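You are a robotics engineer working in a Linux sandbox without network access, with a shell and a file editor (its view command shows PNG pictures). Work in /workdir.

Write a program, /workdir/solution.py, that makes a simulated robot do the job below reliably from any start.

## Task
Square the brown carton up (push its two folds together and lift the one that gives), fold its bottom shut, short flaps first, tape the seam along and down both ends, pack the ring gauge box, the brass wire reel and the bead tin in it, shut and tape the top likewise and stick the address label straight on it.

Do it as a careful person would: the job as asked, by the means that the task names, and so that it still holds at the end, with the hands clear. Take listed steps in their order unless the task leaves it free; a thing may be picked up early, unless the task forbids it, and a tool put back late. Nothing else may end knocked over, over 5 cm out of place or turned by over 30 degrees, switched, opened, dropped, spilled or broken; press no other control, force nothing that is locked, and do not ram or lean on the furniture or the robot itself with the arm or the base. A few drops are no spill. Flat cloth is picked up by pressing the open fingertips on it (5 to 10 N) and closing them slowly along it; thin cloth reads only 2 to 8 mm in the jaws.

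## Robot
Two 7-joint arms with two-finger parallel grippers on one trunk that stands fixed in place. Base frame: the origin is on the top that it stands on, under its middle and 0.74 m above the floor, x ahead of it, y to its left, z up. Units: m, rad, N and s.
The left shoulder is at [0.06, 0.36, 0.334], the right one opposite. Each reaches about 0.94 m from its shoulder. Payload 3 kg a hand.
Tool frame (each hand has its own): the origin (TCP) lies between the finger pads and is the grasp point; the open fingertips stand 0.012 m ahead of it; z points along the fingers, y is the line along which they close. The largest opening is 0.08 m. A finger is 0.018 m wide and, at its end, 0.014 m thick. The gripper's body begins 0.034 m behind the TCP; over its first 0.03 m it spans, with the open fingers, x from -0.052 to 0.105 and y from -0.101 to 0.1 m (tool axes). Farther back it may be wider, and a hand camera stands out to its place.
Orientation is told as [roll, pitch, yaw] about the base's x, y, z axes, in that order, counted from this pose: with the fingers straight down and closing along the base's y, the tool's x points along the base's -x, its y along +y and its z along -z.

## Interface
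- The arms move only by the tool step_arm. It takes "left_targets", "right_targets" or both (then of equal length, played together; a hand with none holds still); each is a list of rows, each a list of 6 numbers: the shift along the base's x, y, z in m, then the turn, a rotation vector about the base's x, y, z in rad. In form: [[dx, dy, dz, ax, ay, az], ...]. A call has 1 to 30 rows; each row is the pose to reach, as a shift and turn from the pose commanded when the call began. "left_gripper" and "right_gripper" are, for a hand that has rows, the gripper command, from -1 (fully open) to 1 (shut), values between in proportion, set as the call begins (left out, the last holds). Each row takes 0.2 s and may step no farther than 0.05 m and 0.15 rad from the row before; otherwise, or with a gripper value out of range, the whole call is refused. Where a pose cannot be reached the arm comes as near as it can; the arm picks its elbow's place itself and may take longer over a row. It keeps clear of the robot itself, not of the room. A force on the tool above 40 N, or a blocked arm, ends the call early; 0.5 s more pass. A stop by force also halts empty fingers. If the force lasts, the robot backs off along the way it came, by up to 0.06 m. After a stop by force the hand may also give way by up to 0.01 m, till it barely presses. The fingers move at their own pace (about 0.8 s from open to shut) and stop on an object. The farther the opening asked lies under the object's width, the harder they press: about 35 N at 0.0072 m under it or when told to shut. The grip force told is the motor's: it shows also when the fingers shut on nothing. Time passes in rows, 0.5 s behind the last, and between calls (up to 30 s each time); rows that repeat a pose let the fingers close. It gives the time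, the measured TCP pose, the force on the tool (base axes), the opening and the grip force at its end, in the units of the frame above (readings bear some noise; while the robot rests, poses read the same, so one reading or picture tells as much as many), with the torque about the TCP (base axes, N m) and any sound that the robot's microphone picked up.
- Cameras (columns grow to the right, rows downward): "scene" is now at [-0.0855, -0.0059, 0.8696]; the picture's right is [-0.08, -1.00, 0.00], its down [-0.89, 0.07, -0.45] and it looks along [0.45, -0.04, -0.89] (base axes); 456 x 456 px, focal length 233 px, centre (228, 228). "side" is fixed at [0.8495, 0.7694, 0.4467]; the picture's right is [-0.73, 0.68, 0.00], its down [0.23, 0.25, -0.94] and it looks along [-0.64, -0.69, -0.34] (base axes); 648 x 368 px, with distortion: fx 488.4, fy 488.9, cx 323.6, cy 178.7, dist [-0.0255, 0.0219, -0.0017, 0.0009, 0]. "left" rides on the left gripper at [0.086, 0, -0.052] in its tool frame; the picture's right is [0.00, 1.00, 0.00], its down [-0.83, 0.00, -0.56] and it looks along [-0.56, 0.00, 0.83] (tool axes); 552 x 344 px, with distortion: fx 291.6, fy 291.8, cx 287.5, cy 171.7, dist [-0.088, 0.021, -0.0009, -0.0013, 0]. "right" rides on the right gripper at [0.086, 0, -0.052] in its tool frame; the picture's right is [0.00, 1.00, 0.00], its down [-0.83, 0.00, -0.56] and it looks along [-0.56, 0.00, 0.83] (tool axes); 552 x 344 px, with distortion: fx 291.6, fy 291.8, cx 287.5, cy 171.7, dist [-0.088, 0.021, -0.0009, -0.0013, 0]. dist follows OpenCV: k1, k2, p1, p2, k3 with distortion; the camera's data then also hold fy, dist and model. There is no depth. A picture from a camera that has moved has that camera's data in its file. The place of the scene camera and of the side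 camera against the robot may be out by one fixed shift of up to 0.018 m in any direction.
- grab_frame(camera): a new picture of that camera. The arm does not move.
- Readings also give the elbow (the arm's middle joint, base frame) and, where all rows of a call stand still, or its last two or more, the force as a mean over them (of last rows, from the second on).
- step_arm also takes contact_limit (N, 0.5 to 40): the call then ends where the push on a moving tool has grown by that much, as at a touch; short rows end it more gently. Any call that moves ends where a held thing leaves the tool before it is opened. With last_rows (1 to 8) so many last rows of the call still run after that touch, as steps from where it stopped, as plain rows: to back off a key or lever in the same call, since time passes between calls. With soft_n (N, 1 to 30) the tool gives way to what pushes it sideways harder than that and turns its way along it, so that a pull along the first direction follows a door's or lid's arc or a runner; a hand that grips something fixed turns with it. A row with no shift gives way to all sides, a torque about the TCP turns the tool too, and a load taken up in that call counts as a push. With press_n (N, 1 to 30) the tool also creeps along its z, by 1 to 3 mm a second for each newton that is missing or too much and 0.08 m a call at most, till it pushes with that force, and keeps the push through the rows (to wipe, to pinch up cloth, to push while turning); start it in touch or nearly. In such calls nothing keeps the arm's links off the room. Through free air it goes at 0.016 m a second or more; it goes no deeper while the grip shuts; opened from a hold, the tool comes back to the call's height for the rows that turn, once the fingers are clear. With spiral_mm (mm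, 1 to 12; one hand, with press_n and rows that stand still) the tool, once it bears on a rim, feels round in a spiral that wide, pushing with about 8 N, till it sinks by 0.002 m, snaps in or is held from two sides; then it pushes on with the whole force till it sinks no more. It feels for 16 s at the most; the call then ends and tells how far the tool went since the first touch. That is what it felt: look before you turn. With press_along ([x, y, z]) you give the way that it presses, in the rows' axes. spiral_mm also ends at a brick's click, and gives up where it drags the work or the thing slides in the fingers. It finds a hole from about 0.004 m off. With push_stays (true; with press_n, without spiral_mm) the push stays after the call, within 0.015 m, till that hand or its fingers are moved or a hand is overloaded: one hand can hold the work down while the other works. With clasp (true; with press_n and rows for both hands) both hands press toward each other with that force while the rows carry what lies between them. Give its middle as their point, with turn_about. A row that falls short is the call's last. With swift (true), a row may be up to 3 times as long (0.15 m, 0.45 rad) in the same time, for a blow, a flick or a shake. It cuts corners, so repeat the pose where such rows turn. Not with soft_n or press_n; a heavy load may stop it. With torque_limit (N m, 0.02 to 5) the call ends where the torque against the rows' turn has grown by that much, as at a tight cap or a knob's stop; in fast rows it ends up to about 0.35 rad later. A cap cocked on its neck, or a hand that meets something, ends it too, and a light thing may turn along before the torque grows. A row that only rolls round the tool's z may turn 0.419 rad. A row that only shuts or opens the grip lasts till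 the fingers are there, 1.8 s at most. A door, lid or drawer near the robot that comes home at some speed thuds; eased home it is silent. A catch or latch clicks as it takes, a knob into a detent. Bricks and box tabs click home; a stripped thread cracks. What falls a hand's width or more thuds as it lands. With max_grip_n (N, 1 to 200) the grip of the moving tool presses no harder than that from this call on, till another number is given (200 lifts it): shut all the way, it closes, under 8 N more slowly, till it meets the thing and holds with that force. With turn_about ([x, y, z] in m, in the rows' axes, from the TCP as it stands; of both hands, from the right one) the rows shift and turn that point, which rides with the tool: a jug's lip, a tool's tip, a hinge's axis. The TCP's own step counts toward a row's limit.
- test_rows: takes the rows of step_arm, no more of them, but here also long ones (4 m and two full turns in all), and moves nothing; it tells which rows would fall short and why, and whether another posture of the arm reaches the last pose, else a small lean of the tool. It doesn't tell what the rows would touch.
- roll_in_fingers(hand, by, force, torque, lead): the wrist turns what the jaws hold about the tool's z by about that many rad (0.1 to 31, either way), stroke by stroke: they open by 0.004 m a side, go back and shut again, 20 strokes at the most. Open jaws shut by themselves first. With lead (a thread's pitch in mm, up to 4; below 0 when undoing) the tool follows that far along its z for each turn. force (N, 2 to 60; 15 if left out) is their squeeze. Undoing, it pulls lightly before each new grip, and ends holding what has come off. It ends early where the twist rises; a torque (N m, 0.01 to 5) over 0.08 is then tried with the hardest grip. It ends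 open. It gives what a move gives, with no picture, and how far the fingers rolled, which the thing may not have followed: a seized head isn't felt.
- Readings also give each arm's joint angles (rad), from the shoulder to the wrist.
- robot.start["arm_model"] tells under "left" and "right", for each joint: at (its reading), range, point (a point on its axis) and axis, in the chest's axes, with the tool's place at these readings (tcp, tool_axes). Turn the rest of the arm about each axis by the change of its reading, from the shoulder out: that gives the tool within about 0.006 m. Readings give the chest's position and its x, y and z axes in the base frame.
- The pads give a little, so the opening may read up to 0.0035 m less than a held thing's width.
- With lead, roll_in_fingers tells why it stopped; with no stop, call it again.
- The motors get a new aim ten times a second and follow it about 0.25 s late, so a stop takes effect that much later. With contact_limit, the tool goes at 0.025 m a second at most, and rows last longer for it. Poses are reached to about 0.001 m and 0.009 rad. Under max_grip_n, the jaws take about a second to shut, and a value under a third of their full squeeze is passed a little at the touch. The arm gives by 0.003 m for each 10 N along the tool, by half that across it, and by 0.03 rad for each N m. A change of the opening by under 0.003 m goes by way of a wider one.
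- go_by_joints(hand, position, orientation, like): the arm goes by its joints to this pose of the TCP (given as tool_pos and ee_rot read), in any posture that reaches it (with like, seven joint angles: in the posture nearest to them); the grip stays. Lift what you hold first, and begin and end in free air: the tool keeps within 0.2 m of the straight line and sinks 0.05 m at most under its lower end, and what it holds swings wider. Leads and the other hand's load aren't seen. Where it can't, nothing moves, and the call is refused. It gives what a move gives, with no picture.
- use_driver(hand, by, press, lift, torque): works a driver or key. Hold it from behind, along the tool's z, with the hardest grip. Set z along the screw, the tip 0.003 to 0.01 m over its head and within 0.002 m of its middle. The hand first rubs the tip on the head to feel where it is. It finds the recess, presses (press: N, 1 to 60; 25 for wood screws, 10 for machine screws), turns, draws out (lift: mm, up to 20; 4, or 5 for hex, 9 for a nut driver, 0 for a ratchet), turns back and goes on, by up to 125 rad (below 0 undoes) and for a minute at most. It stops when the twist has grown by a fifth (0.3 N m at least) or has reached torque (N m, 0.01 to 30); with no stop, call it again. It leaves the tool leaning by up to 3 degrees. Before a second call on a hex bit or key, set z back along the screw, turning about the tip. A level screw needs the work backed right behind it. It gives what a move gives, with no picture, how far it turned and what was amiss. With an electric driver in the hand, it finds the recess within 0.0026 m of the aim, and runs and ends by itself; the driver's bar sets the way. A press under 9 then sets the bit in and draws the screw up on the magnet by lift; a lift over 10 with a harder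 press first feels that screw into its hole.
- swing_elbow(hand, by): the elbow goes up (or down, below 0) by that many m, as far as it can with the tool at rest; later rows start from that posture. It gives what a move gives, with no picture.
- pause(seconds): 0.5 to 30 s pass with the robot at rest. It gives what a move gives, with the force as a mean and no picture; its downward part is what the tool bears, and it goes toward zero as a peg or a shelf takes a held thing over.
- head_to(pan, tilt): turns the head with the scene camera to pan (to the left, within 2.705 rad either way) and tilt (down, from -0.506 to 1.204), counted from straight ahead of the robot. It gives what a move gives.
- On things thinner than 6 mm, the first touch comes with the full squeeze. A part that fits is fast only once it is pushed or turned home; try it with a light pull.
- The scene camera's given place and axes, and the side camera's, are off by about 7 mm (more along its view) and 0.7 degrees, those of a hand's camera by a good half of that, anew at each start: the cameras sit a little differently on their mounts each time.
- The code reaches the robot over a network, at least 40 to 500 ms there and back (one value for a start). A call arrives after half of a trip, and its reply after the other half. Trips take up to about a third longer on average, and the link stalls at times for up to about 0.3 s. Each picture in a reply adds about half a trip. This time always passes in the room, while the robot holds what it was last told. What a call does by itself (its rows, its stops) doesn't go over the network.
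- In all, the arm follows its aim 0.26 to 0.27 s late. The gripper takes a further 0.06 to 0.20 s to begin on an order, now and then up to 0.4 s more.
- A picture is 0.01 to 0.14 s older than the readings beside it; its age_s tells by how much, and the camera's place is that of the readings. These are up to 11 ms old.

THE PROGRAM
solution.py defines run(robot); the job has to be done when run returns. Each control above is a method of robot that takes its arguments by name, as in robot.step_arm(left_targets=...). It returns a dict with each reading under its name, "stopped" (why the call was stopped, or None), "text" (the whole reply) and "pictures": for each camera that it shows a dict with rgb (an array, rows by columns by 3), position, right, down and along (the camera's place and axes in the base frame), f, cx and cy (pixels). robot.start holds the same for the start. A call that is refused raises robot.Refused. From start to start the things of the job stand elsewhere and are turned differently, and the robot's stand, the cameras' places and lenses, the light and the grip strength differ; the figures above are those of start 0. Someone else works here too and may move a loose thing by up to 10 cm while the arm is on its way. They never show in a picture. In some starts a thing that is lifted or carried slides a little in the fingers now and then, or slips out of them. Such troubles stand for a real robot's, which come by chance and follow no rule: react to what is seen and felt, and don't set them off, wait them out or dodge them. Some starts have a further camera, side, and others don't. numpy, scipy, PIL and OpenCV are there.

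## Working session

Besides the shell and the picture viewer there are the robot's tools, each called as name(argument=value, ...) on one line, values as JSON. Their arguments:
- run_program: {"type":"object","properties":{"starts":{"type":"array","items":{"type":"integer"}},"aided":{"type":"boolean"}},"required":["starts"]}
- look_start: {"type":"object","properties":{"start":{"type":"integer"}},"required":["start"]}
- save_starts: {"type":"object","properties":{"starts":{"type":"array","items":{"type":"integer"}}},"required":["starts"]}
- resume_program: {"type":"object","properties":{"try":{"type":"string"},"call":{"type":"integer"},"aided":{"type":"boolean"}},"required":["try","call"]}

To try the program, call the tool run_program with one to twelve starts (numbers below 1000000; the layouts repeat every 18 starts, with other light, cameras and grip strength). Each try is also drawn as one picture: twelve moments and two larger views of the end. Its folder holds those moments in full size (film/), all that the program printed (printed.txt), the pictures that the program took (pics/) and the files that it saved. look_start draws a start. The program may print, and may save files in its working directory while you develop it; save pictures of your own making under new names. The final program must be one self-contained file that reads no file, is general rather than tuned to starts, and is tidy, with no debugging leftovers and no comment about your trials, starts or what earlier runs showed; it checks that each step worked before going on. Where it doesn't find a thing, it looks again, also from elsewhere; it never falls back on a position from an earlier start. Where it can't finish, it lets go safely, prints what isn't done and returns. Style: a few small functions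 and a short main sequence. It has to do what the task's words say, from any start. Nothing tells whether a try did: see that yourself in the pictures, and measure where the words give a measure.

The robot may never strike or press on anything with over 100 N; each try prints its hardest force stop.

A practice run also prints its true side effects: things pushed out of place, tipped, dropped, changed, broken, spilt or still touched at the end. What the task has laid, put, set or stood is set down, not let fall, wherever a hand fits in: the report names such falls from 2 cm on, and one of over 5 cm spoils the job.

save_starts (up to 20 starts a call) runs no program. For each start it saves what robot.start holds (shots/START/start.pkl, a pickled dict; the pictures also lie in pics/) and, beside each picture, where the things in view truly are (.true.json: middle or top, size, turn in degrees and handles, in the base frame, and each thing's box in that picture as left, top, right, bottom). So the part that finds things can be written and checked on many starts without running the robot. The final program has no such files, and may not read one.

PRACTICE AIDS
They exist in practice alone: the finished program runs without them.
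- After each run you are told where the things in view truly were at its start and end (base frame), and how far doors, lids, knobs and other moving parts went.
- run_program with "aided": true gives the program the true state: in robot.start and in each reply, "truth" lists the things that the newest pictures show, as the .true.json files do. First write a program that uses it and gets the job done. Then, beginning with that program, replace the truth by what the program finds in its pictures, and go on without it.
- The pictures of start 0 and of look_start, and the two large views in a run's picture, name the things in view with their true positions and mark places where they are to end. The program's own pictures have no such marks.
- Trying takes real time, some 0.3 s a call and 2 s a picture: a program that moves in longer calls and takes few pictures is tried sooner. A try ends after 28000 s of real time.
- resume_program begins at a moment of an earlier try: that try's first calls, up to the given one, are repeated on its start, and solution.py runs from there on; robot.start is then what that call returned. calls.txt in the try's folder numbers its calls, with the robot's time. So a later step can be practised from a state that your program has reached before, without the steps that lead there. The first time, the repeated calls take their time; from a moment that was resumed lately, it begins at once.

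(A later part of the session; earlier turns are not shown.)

```bash
cd /workdir; wc -l src/*.py; cat src/10_core.py
```

```text
  314 src/10_core.py
  124 src/20_sight.py
  203 src/25_things.py
   87 src/27_room.py
  105 src/30_square.py
  182 src/40_shut.py
   62 src/50_turn.py
   88 src/60_pack.py
   43 src/70_label.py
   45 src/90_main.py
 1253 total
"""Squares a flat carton up, shuts and tapes its bottom, packs it, shuts and tapes its top and labels it.

Poses are 4 x 4 matrices in the base frame; lengths are in m and angles in degrees.
"""
from collections import namedtuple
from contextlib import suppress

import cv2
import numpy as np
from scipy.spatial.transform import Rotation

LONG, WIDE, WALL, FLAP, CARD, TAPE = 0.21, 0.15, 0.101, 0.075, 0.004, 0.048
FLAP_TIP = WALL / 2 + FLAP
UPSIDE_DOWN, UPRIGHT = FLAP + WALL + 0.001, CARD + WALL
SPLAY = -76
X, Y, Z = np.eye(3)
DOWN = np.diag([-1.0, 1.0, -1.0, 1.0])
SIDE = {'left': 1, 'right': -1}
SHOULDER = {'left': np.array([0.06, 0.36, 0.334]), 'right': np.array([0.06, -0.36, 0.334])}
ITEMS = {'ring gauge box': (0.085, 0.045, 0.03), 'bead tin': (0.047, 0.047, 0.028), 'brass wire reel': (0.05, 0.05, 0.026)}
OPEN = 0.08

# The stages of the carton. Lying on a long wall: how far its walls are opened.
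# Standing: the height of its upper creases, and how far its front, back and short flaps are folded in.
Lying = namedtuple('Lying', 'shear taped', defaults=[False])
Standing = namedtuple('Standing', 'rim front back short taped', defaults=[False])
FLAT = Lying(2)


class Trouble(Exception):
    """A step did not work."""


def require(condition, message):
    if not condition:
        raise Trouble(message)


# ---------------------------------------------------------------- geometry

def sin(angle):
    return np.sin(np.radians(angle))


def cos(angle):
    return np.cos(np.radians(angle))


def at(x=0.0, y=0.0, z=0.0):
    pose = np.eye(4)
    pose[:3, 3] = x, y, z
    return pose


def spin(vector):
    """The turn by a rotation vector given in degrees."""
    pose = np.eye(4)
    pose[:3, :3] = Rotation.from_rotvec(np.radians(vector)).as_matrix()
    return pose


def rx(angle):
    return spin(angle * X)


def ry(angle):
    return spin(angle * Y)


def rz(angle):
    return spin(angle * Z)


def inv(pose):
    return np.linalg.inv(pose)


def place(pose):
    return pose[:3, 3]


def heading(pose):
    return np.degrees(np.arctan2(pose[1, 0], pose[0, 0]))


def apart(a, b):
    """Distance and angle between two poses."""
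    turn = Rotation.from_matrix(a[:3, :3].T @ b[:3, :3]).magnitude()
    return np.linalg.norm(place(a) - place(b)), np.degrees(turn)


def tool(x=0.0, y=0.0, z=0.0, roll=0, pitch=0, yaw=0):
    """Fingers down, twisted by yaw, then leaned with the wrist toward +x (pitch) and toward -y (roll)."""
    return at(x, y, z) @ rx(roll) @ ry(pitch) @ rz(yaw) @ DOWN


def raised(pose, height):
    return at(z=height) @ pose


def backed(pose, distance):
    return pose @ at(z=-distance)


def bearing(hand, pose):
    x, y, _ = place(pose) - SHOULDER[hand]
    return np.degrees(np.arctan2(y, x))


def eased(hand, pose, distance, height):
    """The pose, raised and shifted toward the middle of that arm's reach."""
    angle = bearing(hand, pose)
    distance *= np.interp(np.linalg.norm((place(pose) - SHOULDER[hand])[:2]), [0.4, 0.5], [1, -1])
    return at(distance * cos(angle), distance * sin(angle), height) @ pose


def touching(point, normal, turn, opening=0.0):
    """The tool pose, turned as given, whose fingertips touch a plane at that point."""
    side = np.clip(-6 * turn[:3, :3].T @ normal, -1, 1)
    return at(*point) @ turn @ at(-0.009 * side[0], -(0.014 + opening / 2) * side[1], -0.012)


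def unwound(hand, pose):
    """Place, lean and twist of a tool pose; the twist is counted within the range of that hand's wrist."""
    axis = np.cross(-Z, pose[:3, 2])
    lean = axis / max(np.linalg.norm(axis), 1e-9) * np.degrees(np.arccos(np.clip(-pose[2, 2], -1, 1)))
    middle = bearing(hand, backed(pose, 0.2)) - 70 * SIDE[hand]
    twist = (heading(spin(-lean) @ pose @ DOWN) - middle + 180) % 360 - 180 + middle
    return np.r_[place(pose), lean, twist]


def wound(vector):
    return at(*vector[:3]) @ spin(vector[3:6]) @ rz(vector[6]) @ DOWN


def around(hand, start, end):
    """The waypoints after the start that lead to the end, round that arm's base where the way is long."""
    if start is None or end is None or abs(bearing(hand, end) - bearing(hand, start)) < 70:
        return [end]
    half = at(*SHOULDER[hand]) @ rz((bearing(hand, end) - bearing(hand, start)) / 2) @ at(*-SHOULDER[hand])
    middle = wound((unwound(hand, half @ start) + unwound(hand, inv(half) @ end)) / 2)
    return around(hand, start, middle) + around(hand, middle, end)


def clearance(pose, opening, obstacles):
    """How near the hand and its wrist come to the robot's fixed parts and to boxes, each given by frame and size."""
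    fingers = [(x, side * (opening / 2 + y), z, 0) for x in (-0.009, 0.009) for side in (1, -1)
               for y, z in ((0, 0.012), (0.014, 0.012), (0.025, -0.01))]
    body = [(x, y, z, 0) for x in (-0.025, 0.025) for y in np.linspace(-0.1, 0.1, 5) for z in (-0.034, -0.1)]
    others = [(-0.053, 0, -0.046, 0), (0.096, 0, -0.045, 0), (0.11, 0, -0.066, 0), (0, 0, -0.17, 0.07), (0, 0, -0.24, 0.08)]
    balls = np.array(fingers + body + others)
    points = np.c_[balls[:, :3], np.ones(len(balls))]
    outside = [np.abs(points @ (inv(frame) @ pose).T)[:, :3] - np.divide(size, 2) for frame, size in FIXED_PARTS + obstacles]
    return (np.linalg.norm(np.maximum(outside, 0), axis=2) - balls[:, 3]).min()


def elbow_room(hand, pose):
    """The distance of the arm's wrist from its shoulder; the arm cannot fold to less than 0.22."""
    away = place(backed(pose, 0.207)) - SHOULDER[hand]
    level = away * [1, 1, 0] - pose[:3, 2] * (away[:2] @ pose[:2, 2])
    return np.linalg.norm(away - 0.088 * level / np.linalg.norm(level))


# ---------------------------------------------------------------- the robot

FIXED_PARTS = [(at(z=0.05), (0.15, 0.07, 0.1)), (at(-0.025, 0, 0.25), (0.09, 0.04, 0.5))]
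FIXED_PARTS += [(at(x, 0.36 * side, z), size) for side in SIDE.values() for x, z, size in
                ((0.03, 0.06, (0.2, 0.15, 0.12)), (0.06, 0.2, (0.12, 0.12, 0.2)), (0.06, 0.36, (0.14, 0.24, 0.18)))]
PARKED = {hand: tool(0.45, 0.517 * side, 0.33, yaw=22 * side) for hand, side in SIDE.items()}

# Joint angles from which each job keeps clear of the joints' limits and of the other arm,
# with the carton's front turned away from the robot and turned toward it.
POSTURES = {
    'park': ([-0.44, -0.38, 0.06, 2.48, 0.02, 1.05, -0.02], [-0.44, -0.38, 0.06, 2.48, 0.02, 1.05, -0.02]),
    'left fold': ([-0.1, -0.2, 0.0, 2.8, 0.1, 1.0, -0.4], [-0.1, 0.1, -0.1, 2.5, 0.1, 0.4, -0.3]),
    'right fold': ([0.8, -0.1, 0.3, 2.7, 0.0, 0.6, -0.3], [0.6, 0.3, 0.1, 2.1, -0.1, 0.7, -0.7]),
    'upper flap': ([0.5, 1.0, 0.1, 1.2, 0.9, 2.1, -0.85], [0.4, 0.1, 0.7, 2.4, -1.4, 0.8, 0.5]),
    'front flap': ([-0.4, 1.2, 1.1, 1.4, -0.4, 2.2, -2.3], [0, 0, 0, 2, 0, 1, 0]),
    'short flaps': ([1.0, 0.1, 0.2, 2.3, -0.2, 0.8, 1.6], [0, 0, 0, 2, 0, 1, 0]),
    'back flap': ([0.7, -0.35, 0.7, 2.6, 0.6, 0.8, -0.4], [-0.5, 0.7, 1.3, 2.2, -0.8, 0.8, 0.0]),
    'taping': ([-1.2, 0.55, 1.1, 2.0, -0.5, 1.4, -0.3], [-1.7, 0.8, 1.6, 2.3, -2.4, 0.0, 1.7]),
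    'beside the gun': ([0.1, -0.5, 1.3, 2.5, 0.6, 0.9, 0.9], [-0.5, 0.9, 1.3, 2.1, -1.0, 1.1, -1.5]),
    'gun back': ([0, 0.3, -0.3, 1.9, 0, 1.4, -0.8], [0, 0, 0, 2, 0, 1, 0]),
    'left end': ([-0.5, 1.3, 0.7, 1.6, 0.2, 2.3, -0.7], [0, 0, 0, 2, 0, 1, 0]),
    'right end': ([0.5, 1.3, 0.0, 1.2, 1.1, 2.5, -0.8], [0, 0, 0, 2, 0, 1, 0]),
}


class Rig:
    """The robot, moved by absolute poses; left and right name the hands that work at these ends of the carton."""

    def __init__(self, robot):
        self.robot = robot
        self.state = robot.start
        self.correction = dict.fromkeys(SIDE, np.eye(4))
        self.left, self.right = SIDE
        self.stages = [FLAT]
        self.things = {}
        self.homes = {}
        self.held = {}
        self.taken = {}
        self.packed = set()

    def either(self, away, facing):
        """The one value or the other, as the carton's front is turned away from the robot or faces it."""
        return away if self.left == 'left' else facing

    def call(self, control, **arguments):
        self.state = getattr(self.robot, control)(**arguments)

    def pose(self, hand):
        turn = Rotation.from_euler('xyz', self.state[hand + '_ee_rot']).as_rotvec()
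        return at(*self.state[hand + '_tool_pos']) @ spin(np.degrees(turn)) @ DOWN

    def force(self, hand):
        return np.array(self.state[hand + '_contact_force'])

    def opening(self, hand):
        return self.state[hand + '_opening']

    def aim(self, hand):
        """The commanded pose: the measured one without what the arm gives under its load."""
        pose, force = self.pose(hand), self.force(hand)
        give = 0.00015 * (force + pose[:3, 2] * (force @ pose[:3, 2]))
        return at(*(place(pose) - give)) @ spin(-1.7 * np.array(self.state[hand + '_torque'])) @ at(*-place(pose)) @ pose

    def rows(self, paths, step, swing):
        """One call's rows toward the waypoints; those that it reaches are taken off the paths."""
        start = {hand: self.aim(hand) for hand in paths}
        last = {hand: unwound(hand, start[hand]) for hand in paths}
        rows = {hand: [] for hand in paths}
        count = 0
        while all(paths.values()):
            way = {hand: 0 * last[hand] if path[0] is None else unwound(hand, path[0]) - last[hand]
                   for hand, path in paths.items()}
            parts = 1 + int(max(max(np.linalg.norm(w[:3]) / step, (np.linalg.norm(w[3:6]) + abs(w[6])) / swing)
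                                for w in way.values()))
            for _ in range(parts):
                ahead = {hand: wound(last[hand] + way[hand] / parts) for hand in paths}
                if count == 30 or any(apart(ahead[hand], start[hand])[1] > 160 for hand in paths):
                    return rows, last
                count += 1
                for hand in paths:
                    last[hand] = last[hand] + way[hand] / parts
                    turn = Rotation.from_matrix(ahead[hand][:3, :3] @ start[hand][:3, :3].T).as_rotvec()
                    rows[hand].append(np.r_[place(ahead[hand]) - place(start[hand]), turn].tolist())
            for path in paths.values():
                path.pop(0)
        return rows, last

    def follow(self, paths, grip=None, step=0.04, swing=7.5, **options):
        """Moves the hands through their waypoints (None holds still for a row); False if a touch ended it."""
        longest = max(map(len, paths.values()))
        paths = {hand: [*path] + [None] * (longest - len(path)) for hand, path in paths.items()}
        if grip is not None:
            openings = grip if isinstance(grip, dict) else dict.fromkeys(paths, grip)
            options.update({hand + '_gripper': 1 - 2 * opening / OPEN for hand, opening in openings.items()})
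        while all(paths.values()):
            rows, ends = self.rows(paths, step, swing)
            self.call('step_arm', **{hand + '_targets': rows[hand] for hand in rows}, **options)
            if self.state['stopped']:
                for hand in paths:
                    if 'left the tool' in self.state['stopped'] and f'{hand} hand' in self.state['stopped']:
                        self.held.pop(hand, None)
                require('as was asked' in self.state['stopped'], 'a move was ' + self.state['stopped'])
                return False
            for hand in paths:
                distance, angle = apart(self.pose(hand), wound(ends[hand]))
                require('press_n' in options or (distance < 0.012 and angle < 5), f'the {hand} hand fell short')
        return True

    def move(self, left, right, **options):
        return self.follow({self.left: left, self.right: right}, **options)

    def go(self, hand, *path, **options):
        path = [pose for start, end in zip([self.pose(hand), *path], path) for pose in around(hand, start, end)]
        return self.follow({hand: path}, **options)

    def grip(self, hand, opening, **options):
        self.go(hand, *[None] * 5, grip=opening, **options)
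        return self.opening(hand)

    def press(self, hand, force):
        """Presses down, and keeps pressing until that hand is moved."""
        height = self.pose(hand)[2, 3]
        self.go(hand, *[None] * 8, press_n=force, press_along=[0, 0, -1], push_stays=True)
        require(self.pose(hand)[2, 3] > height - 0.025, f'the {hand} hand finds nothing to press on')

    def posture(self, hand, pose, purpose):
        """Goes to a pose nearby in the arm's posture for that purpose, in stages if need be."""
        joints = self.either(*POSTURES[purpose])
        angles = Rotation.from_matrix((pose @ DOWN)[:3, :3]).as_euler('xyz')
        start = np.array(self.state[hand + '_joint angles'])
        for part in (1, 0.3, 0.5, 0.75, 1):
            try:
                self.call('go_by_joints', hand=hand, position=place(pose).tolist(), orientation=angles.tolist(),
                          like=(start + part * (joints - start)).tolist())
            except self.robot.Refused:
                continue
            if part == 1:
                return
        self.go(hand, pose)

    def park(self, *hands):
        with suppress(Trouble):
            self.follow({hand: [PARKED[hand]] for hand in hands}, grip=OPEN)
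        for hand in hands:
            if np.abs(np.subtract(self.state[hand + '_joint angles'], POSTURES['park'][0])).max() > 0.25:
                self.posture(hand, PARKED[hand], 'park')

    def view(self, hand):
        return View(self.robot.grab_frame(camera=hand)['pictures'][hand], self.correction[hand])
```

```bash
cd /workdir; cat src/20_sight.py src/25_things.py
```

```text
# ---------------------------------------------------------------- sight
# A thing is found by laying a model of its edges and colours over the pictures of the hand cameras.

CAMERA = at(0.086, 0, -0.052) @ ry(-34.2) @ rz(90)

# Ranges of log(red / green), log(green / blue) and log(green), counted from the table's colour.
COLOURS = {
    'wood': ((-0.06, 0.05), (-0.06, 0.2), (-0.45, 0.3)),
    'card': ((0.015, 0.22), (-0.18, 0.2), (-1.8, -0.15)),
    'tape': ((0.12, 0.6), (0.06, 1.2), (-1.5, 0.1)),
    'red': ((0.5, 3), (-0.7, -0.1), (-3, 0)),
    'teal': ((-3, -0.3), (-0.65, -0.3), (-1.5, 0.5)),
    'yellow': ((-0.1, 0.15), (0.15, 2), (-0.6, 0.5)),
    'cream': ((-0.16, 0), (-0.32, 0.05), (-0.6, 0.4)),
    'white': ((-0.25, -0.05), (-0.6, -0.3), (-0.1, 1)),
    'grey': ((-0.28, -0.08), (-0.6, -0.3), (-0.75, -0.1)),
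    'dark': ((-0.4, -0.03), (-0.8, -0.25), (-4, -0.55)),
}


def viewpoint(target, distance, roll=0, pitch=0, yaw=0):
    """The tool pose whose camera looks at the target from that far, leaned and twisted as in tool()."""
    return tool(*target, roll, pitch, yaw) @ at(z=-distance) @ rz(90) @ inv(CAMERA)


class View:
    """An undistorted picture, with its camera's pose, its colours and its edges."""

    def __init__(self, picture, correction):
        self.pose = np.eye(4)
        self.pose[:3] = np.column_stack([picture[key] for key in ('right', 'down', 'along', 'position')])
        self.pose = self.pose @ correction
        self.lens = np.array([[picture['f'], 0, picture['cx']], [0, picture.get('fy', picture['f']), picture['cy']], [0, 0, 1]])
        rgb = cv2.undistort(picture['rgb'], self.lens, np.array(picture.get('dist', [0.0] * 5)))
        rgb = cv2.GaussianBlur(rgb.astype(np.float32), (0, 0), 0.8)
        tone = np.log(rgb + 6) @ np.float32([[1, 0, 0], [-1, 1, 1], [0, -1, 0]])
        warm = tone[(cv2.inRange(tone, (0, 0.33, 0), (0.3, 0.85, 9)) > 0) & (rgb[..., 0] < 245)]
        require(len(warm) > 500, 'the table is not in the picture')
        wooden = warm @ [-1, 1, 0.5]
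        table = np.median(warm[wooden > np.percentile(wooden, 60)], axis=0)
        self.tone = tone - table
        mixed = rgb @ np.float32([[2, 0, 0], [-2, 2, 1], [0, -2, 0]]) / np.exp(table[2])
        slope = cv2.Sobel(mixed, -1, 1, 0) + 1j * cv2.Sobel(mixed, -1, 0, 1)
        size = np.sqrt((np.abs(slope) ** 2).sum(axis=2)) + 1e-6
        twice = (slope ** 2).sum(axis=2) / size / (1.4 * cv2.GaussianBlur(size, (0, 0), 2.5) + 0.2)
        self.maps = {('edges', 0): np.dstack([twice.real, twice.imag]).astype(np.float32)}

    def map(self, name, blur):
        if (name, 0) not in self.maps:
            low, high = np.float32(COLOURS[name]).T
            inside = np.minimum(self.tone - low, high - self.tone) / np.float32([0.04, 0.08, 0.2])
            self.maps[name, 0] = np.clip(0.5 + inside, 0, 1).prod(axis=2)
        if (name, blur) not in self.maps:
            self.maps[name, blur] = cv2.GaussianBlur(self.maps[name, 0], (0, 0), blur)
        return self.maps[name, blur]

    def pixels(self, poses, points):
        seen = np.float32(self.lens @ inv(self.pose)[:3] @ poses) @ np.float32(np.c_[points, np.ones(len(points))].T)
        depth = np.maximum(seen[:, 2], 0.01)
        return seen[:, 0] / depth, seen[:, 1] / depth

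    def tones(self, pose, points):
        return cv2.remap(self.tone, *self.pixels(pose[None], np.array(points)), cv2.INTER_LINEAR)[0]

    def match(self, poses, part, blur):
        """For each pose, how much of a model's part the picture shows, from 0 to 1."""
        name, _, points = part
        u, v = self.pixels(poses, points[:, :3])
        found = cv2.remap(self.map(name, blur), u, v, cv2.INTER_LINEAR)
        if name == 'edges':
            du, dv = np.subtract(self.pixels(poses, points[:, :3] + 0.003 * points[:, 3:]), (u, v))
            found = (found[..., 0] * (dv * dv - du * du) - found[..., 1] * 2 * du * dv) / (du * du + dv * dv + 1e-9)
        return found.mean(axis=1)


def rectangle(length, width, frame=np.eye(4)):
    return [place(frame @ at(x * length / 2, y * width / 2)) for x, y in ((1, 1), (-1, 1), (-1, -1), (1, -1), (1, 1))]


def circle(radius, frame=np.eye(4)):
    return [place(frame @ rz(angle) @ at(radius)) for angle in range(0, 361, 15)]


def edges(*lines, spacing=0.012, weight=1.5):
    """The part of a model that is made of edges along these polylines."""
    points = []
    for start, end in (pair for line in lines for pair in zip(np.array(line), np.array(line)[1:])):
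        length = np.linalg.norm(end - start)
        count = max(1, round(length / spacing))
        points += [np.r_[start + (end - start) * (k + 0.5) / count, (end - start) / length] for k in range(count)]
    return 'edges', weight, np.array(points)


def patch(colour, *outlines, sizes=(0.3, 0.6, 0.85), weight=1.0):
    """The part of a model that has this colour: its outlines, shrunk or grown to these sizes."""
    rings = [np.mean(line[1:], axis=0) * (1 - size) + size * np.array(line) for line in outlines for size in sizes]
    around = sum(np.linalg.norm(np.diff(ring, axis=0), axis=1).sum() for ring in rings)
    return colour, weight, edges(*rings, spacing=around / 80)[2]


def fit(views, model, guess, reach, tries=20000):
    """The pose within reach (x, y, z, turn, shear) of the guess that suits the views best, and how well (up to 1)."""
    def poses(steps):
        x, y, z, turn, shear = steps.T
        none = 0 * x
        moves = [[cos(turn + shear), -sin(turn), none, x], [sin(turn + shear), cos(turn), none, y],
                 [none, none, none + 1, z], [none, none, none, none + 1]]
        return guess @ middle @ np.moveaxis(moves, 2, 0) @ inv(middle)

    points = np.vstack([part[2][:, :3] for part in model])
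    middle, radius = at(*points.mean(axis=0)), np.hypot(*points.std(axis=0)[:2])
    pixel = np.linalg.norm(place(guess @ middle) - place(views[0].pose)) / views[0].lens[0, 0]
    stride = pixel * np.array([1, 1, 1, 57 / radius, 57 / radius])
    random, reach = np.random.default_rng(0), np.array(reach)
    steps = random.uniform(-1, 1, (tries, 5)) * reach
    for blur, kept in zip(np.geomspace(min(9, radius / pixel / 4), 0.7, 11), (200, 150, 100, 70, 50, 30, 20, 10, 5, 3, 1)):
        trial = poses(steps)
        scores = sum(part[1] * view.match(trial, part, round(blur, 1)) for part in model for view in views)
        best = steps[np.argsort(-scores)[:kept]]
        noise = random.normal(size=(800, 5)) * random.uniform(0.1, 1, (800, 1)) * stride * blur ** 1.3
        steps = np.clip(np.r_[best, best[random.integers(kept, size=800)] + noise], -reach, reach)
    return poses(best)[0], scores.max() / len(views) / sum(max(part[1], 0) for part in model)


BOARD = at(z=0.133) @ ry(54)


def finger_model():
    """The dark pads of the open fingers, in the camera's frame."""
    pad = [(0, 0.0375, 0.0066), (0.009, 0.0387, 0.0093), (0.009, 0.0492, 0.0095), (0.009, 0.0493, -0.0055),
           (-0.009, 0.0486, -0.0054), (-0.009, 0.0404, -0.0052)]
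    pads = [[place(inv(CAMERA) @ at(x, side * y, z)) for x, y, z in pad + pad[:1]] for side in (1, -1)]
    return [edges(*[line[:-1] for line in pads], spacing=0.002), patch('dark', *pads, weight=0.3), patch('white', *pads, weight=-0.3)]


def edge_model():
    def line(x):
        return [(x, -0.4, 0), (x, 0.4, 0)]
    return [edges(line(0)), ('wood', 0.5, edges(line(-0.008), line(-0.03))[2]),
            ('wood', -1, edges(line(0.008), line(0.03))[2])]


def lying_model(shear, taped):
    back = WALL / 2 + CARD if taped else FLAP_TIP
    folds = [(y + up * WIDE * cos(shear), 1.5 * CARD + up * WIDE * sin(shear))
             for y, up in ((-LONG / 2, 0), (-LONG / 2, 1), (LONG / 2, 1), (LONG / 2, 0))][:3 + (shear > 50)]
    front, rear, *creases = [[(x, *fold) for fold in folds] for x in (FLAP_TIP, -back, WALL / 2, -WALL / 2)]
    outline = front + rear[::-1] + front[:1]
    walls = [[front[k], front[k + 1], rear[k + 1], rear[k], front[k]] for k in range(len(folds) - 1)]
    inner = edges(*[line[1:3] for line in creases], *zip(front[1:-1], rear[1:-1]), weight=0.7)
    return [edges(outline), inner, patch('card', *walls, sizes=(0.3, 0.6, 0.8, 0.93))]


def standing_model(rim, front, back, short, taped):
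    x, y = WIDE / 2 + CARD / 2, LONG / 2 + CARD / 2
    corners = edges(*[[(a * x, b * y, 0), (a * x, b * y, rim)] for a in (1, -1) for b in (1, -1)], weight=0.5)
    faces = [rectangle(FLAP, LONG - CARD, rz(turn) @ at(x, 0, rim) @ ry(-90 - angle) @ at(FLAP / 2))
             for turn, angle in ((0, front), (180, back))]
    if front == back == 90:
        top, strip = at(z=rim + 0.001), TAPE * taped
        seam = [[place(top @ at(a * strip / 2, b * LONG / 2)) for b in (1, -1)] for a in (1, -1)]
        beside = [rectangle(0.045, LONG, top @ at(side * 0.051)) for side in (1, -1)]
        return [edges(rectangle(WIDE + 0.002, LONG, top)), edges(*seam, weight=1), corners, patch('card', *beside, weight=0.7)]
    if short < 80:
        faces += [rectangle(FLAP, WIDE - CARD, rz(turn) @ at(y, 0, rim - CARD) @ ry(-90 - short) @ at(FLAP / 2)) for turn in (90, -90)]
    return [edges(*[face[3:] for face in faces]), corners, patch('card', *faces[1:], sizes=(0.5, 0.9), weight=0.7)]


def gun_model():
    roll, handle = at(0.105, -0.0534, 0.027), rectangle(0.129, 0.021, at(0.229, -0.026, 0.014))
    return [edges(circle(0.054, roll), circle(0.037, roll), handle, spacing=0.008), patch('red', circle(0.037, roll), weight=0.5),
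            patch('red', handle), patch('tape', circle(0.045, roll), sizes=(1,), weight=0.5)]


def tray_model():
    outline = rectangle(0.18, 0.18)
    return [edges(outline), patch('grey', outline, sizes=(0.75, 0.85)), patch('wood', outline, sizes=(1.2,), weight=0.3)]


def item_model(name):
    length, width, height = ITEMS[name]
    top = at(z=height / 2)
    if name == 'ring gauge box':
        outline = rectangle(length, width, top)
        return [edges(outline, spacing=0.005), patch('yellow', outline, weight=0.5), patch('grey', outline, weight=-0.7),
                patch('card', outline, weight=-0.5), patch('wood', outline, sizes=(1.25,), weight=-0.3)]
    outline = circle(width / 2, top)
    if name == 'bead tin':
        return [edges(outline), patch('teal', outline)]
    return [edges(outline, circle(0.0155, top)), patch('cream', outline, sizes=(0.45,), weight=0.5),
            patch('dark', outline, sizes=(0.85,), weight=0.5)]


def leaflet_model():
    board = rectangle(0.325, 0.42, BOARD)
    return [edges(board), patch('wood', board, sizes=(0.97,), weight=-0.7), patch('wood', board, sizes=(1.1,), weight=0.5)]


def label_model(in_feeder):
    outline = rectangle(0.114, 0.076, at(z=0.002))
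    feeder = rectangle(0.108, 0.118, at(-0.03))[:4]
    label = [edges(outline, spacing=0.006), patch('white', outline, sizes=(0.5, 0.93))]
    return label + [edges(feeder, weight=1), patch('dark', feeder, sizes=(0.85,), weight=0.5)] * in_feeder


# Each thing's model, and the height of its frame above the table.
MODELS = {
    'flat carton': (lying_model(*FLAT), 0),
    'shut carton': (standing_model(UPRIGHT, 90, 90, 90, True), 0),
    'leaflet': (leaflet_model(), 0),
    'tape gun': (gun_model(), 0.029),
    'address label': (label_model(True), 0.075),
    'tray': (tray_model(), 0.012),
    **{name: (item_model(name), 0.004 + ITEMS[name][2] / 2) for name in ITEMS},
}
FOUND = 0.4


def middle_of(name):
    return at(*np.vstack([part[2][:, :2] for part in MODELS[name][0]]).mean(axis=0))


def over(target, distance, hand):
    """A viewpoint above the target, leaned where the target lies near the robot."""
    pitch = np.interp(target[0], [0, 0.2, 0.36, 0.55], [35, 10, 10, -20])
    return viewpoint(target, distance, pitch=pitch, roll=-10 * SIDE[hand] * (abs(target[1]) > 0.45))


def best_place(view, name):
    """Where in the whole view a thing is most likely, and how well it fits there."""
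    model, height = MODELS[name]
    target = place(view.pose @ at(z=(height - view.pose[2, 3]) / view.pose[2, 2]))
    return fit([view], model, at(*target) @ inv(middle_of(name)), (0.25, 0.38, 0, 180, 0))


def search(rig, hand, name):
    """Looks for a thing from one place after another."""
    for x, y in ((0.25, 0.15), (0.1, 0.1), (0.15, 0.55), (0.45, 0.3), (0.3, -0.1)):
        rig.go(hand, over((x, y * SIDE[hand], 0), 0.45, hand))
        pose, score = best_place(rig.view(hand), name)
        if score > FOUND + 0.05:
            rig.things[name] = pose
            return pose
    raise Trouble(f'the {name} is not to be seen')


def glance(rig, view, name, reach=0.13):
    """Brings the known place of a thing up to date; False if the view does not show it near there."""
    model, middle = MODELS[name][0], middle_of(name)
    pose, score = fit([view], model, rig.things[name], (reach, reach, 0, 700 * reach, 0))
    turned, better = fit([view], model, pose @ middle @ rz(180) @ inv(middle), (0.04, 0.04, 0, 10, 0), 3000)
    if score > FOUND:
        rig.things[name] = turned if better > score else pose
    return score > FOUND


def look_at(rig, hand, name, distance):
    """Looks at a thing from above; searches for it if it is not where it was."""
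    for _ in range(2):
        if name in rig.things:
            rig.go(hand, over(place(rig.things[name] @ middle_of(name)), distance, hand), grip=OPEN)
            if glance(rig, rig.view(hand), name):
                return rig.things[name]
        search(rig, hand, name)
    return rig.things[name]


def stays(rig, hand, name):
    """Whether a thing is still where it was seen, now that the hand is near; brings its place up to date."""
    before = rig.things[name]
    after, score = fit([rig.view(hand)], MODELS[name][0], before, (0.05, 0.05, 0, 25, 0), 6000)
    if score > 0.2 and np.linalg.norm(place((after - before) @ middle_of(name))) < 0.012:
        rig.things[name] = after
    return rig.things[name] is after


def close_in(rig, hand, name, distance, way, opening):
    """Looks at a thing and goes the way toward it, again if it has been moved meanwhile; gives its place."""
    for _ in range(4):
        path = way(look_at(rig, hand, name, distance))
        rig.go(hand, *path, grip=opening)
        if stays(rig, hand, name):
            return rig.things[name]
        rig.go(hand, path[0])
    raise Trouble(f'the {name} is not where it seemed to be')


def recognise(rig, views, stages):
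    """Which of these stages the carton is in, if any; brings its frame up to date."""
    fits = {stage: fit(views, (lying_model if isinstance(stage, Lying) else standing_model)(*stage), rig.box,
                       (0.12, 0.12, 0, 35, 8), 6000) for stage in stages}
    stage = max(fits, key=lambda stage: fits[stage][1])
    box, score = fits[stage]
    if score > FOUND:
        rig.box = at(*place(box)) @ rz(heading(box @ rz(90)) - 90)
        return stage


def look_at_carton(rig, roll=32):
    """Looks at the carton from both its ends; gives which of the stages that it may have reached it is in."""
    for distance, pitch in ((0.36, 20), (0.4, 8), (0.42, 30)):
        middle = place(rig.box) + 0.125 * Z
        pitch = rig.either(pitch, -pitch)
        rig.follow({hand: [viewpoint(middle, distance, roll=2 - roll * side, pitch=pitch + 5 * side)] for hand, side in SIDE.items()}, grip=OPEN)
        rig.views = {hand: rig.view(hand) for hand in SIDE}
        stage = recognise(rig, list(rig.views.values()), rig.stages)
        if stage:
            rig.stages = [stage]
            return stage
    raise Trouble('the carton is not as it should be')


def survey(rig):
    """Sets the hand cameras right by the fingers in their pictures, and finds the things and the table's edge."""
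    rig.follow({hand: [viewpoint((0.22, 0.27 * side, 0), 0.5, pitch=15)] for hand, side in SIDE.items()}, grip=OPEN)
    for hand in SIDE:
        view = rig.view(hand)
        fingers, _ = fit([view], finger_model(), view.pose, (0.01, 0.012, 0.018, 1.2, 0), 3000)
        rig.correction[hand] = rig.correction[hand] @ inv(fingers) @ view.pose
    views = [rig.view(hand) for hand in SIDE]
    for name in ('flat carton', 'tape gun', 'address label', 'tray'):
        pose, score = max((best_place(view, name) for view in views), key=lambda found: found[1])
        if score > FOUND:
            rig.things[name] = pose
    rig.views = views
```

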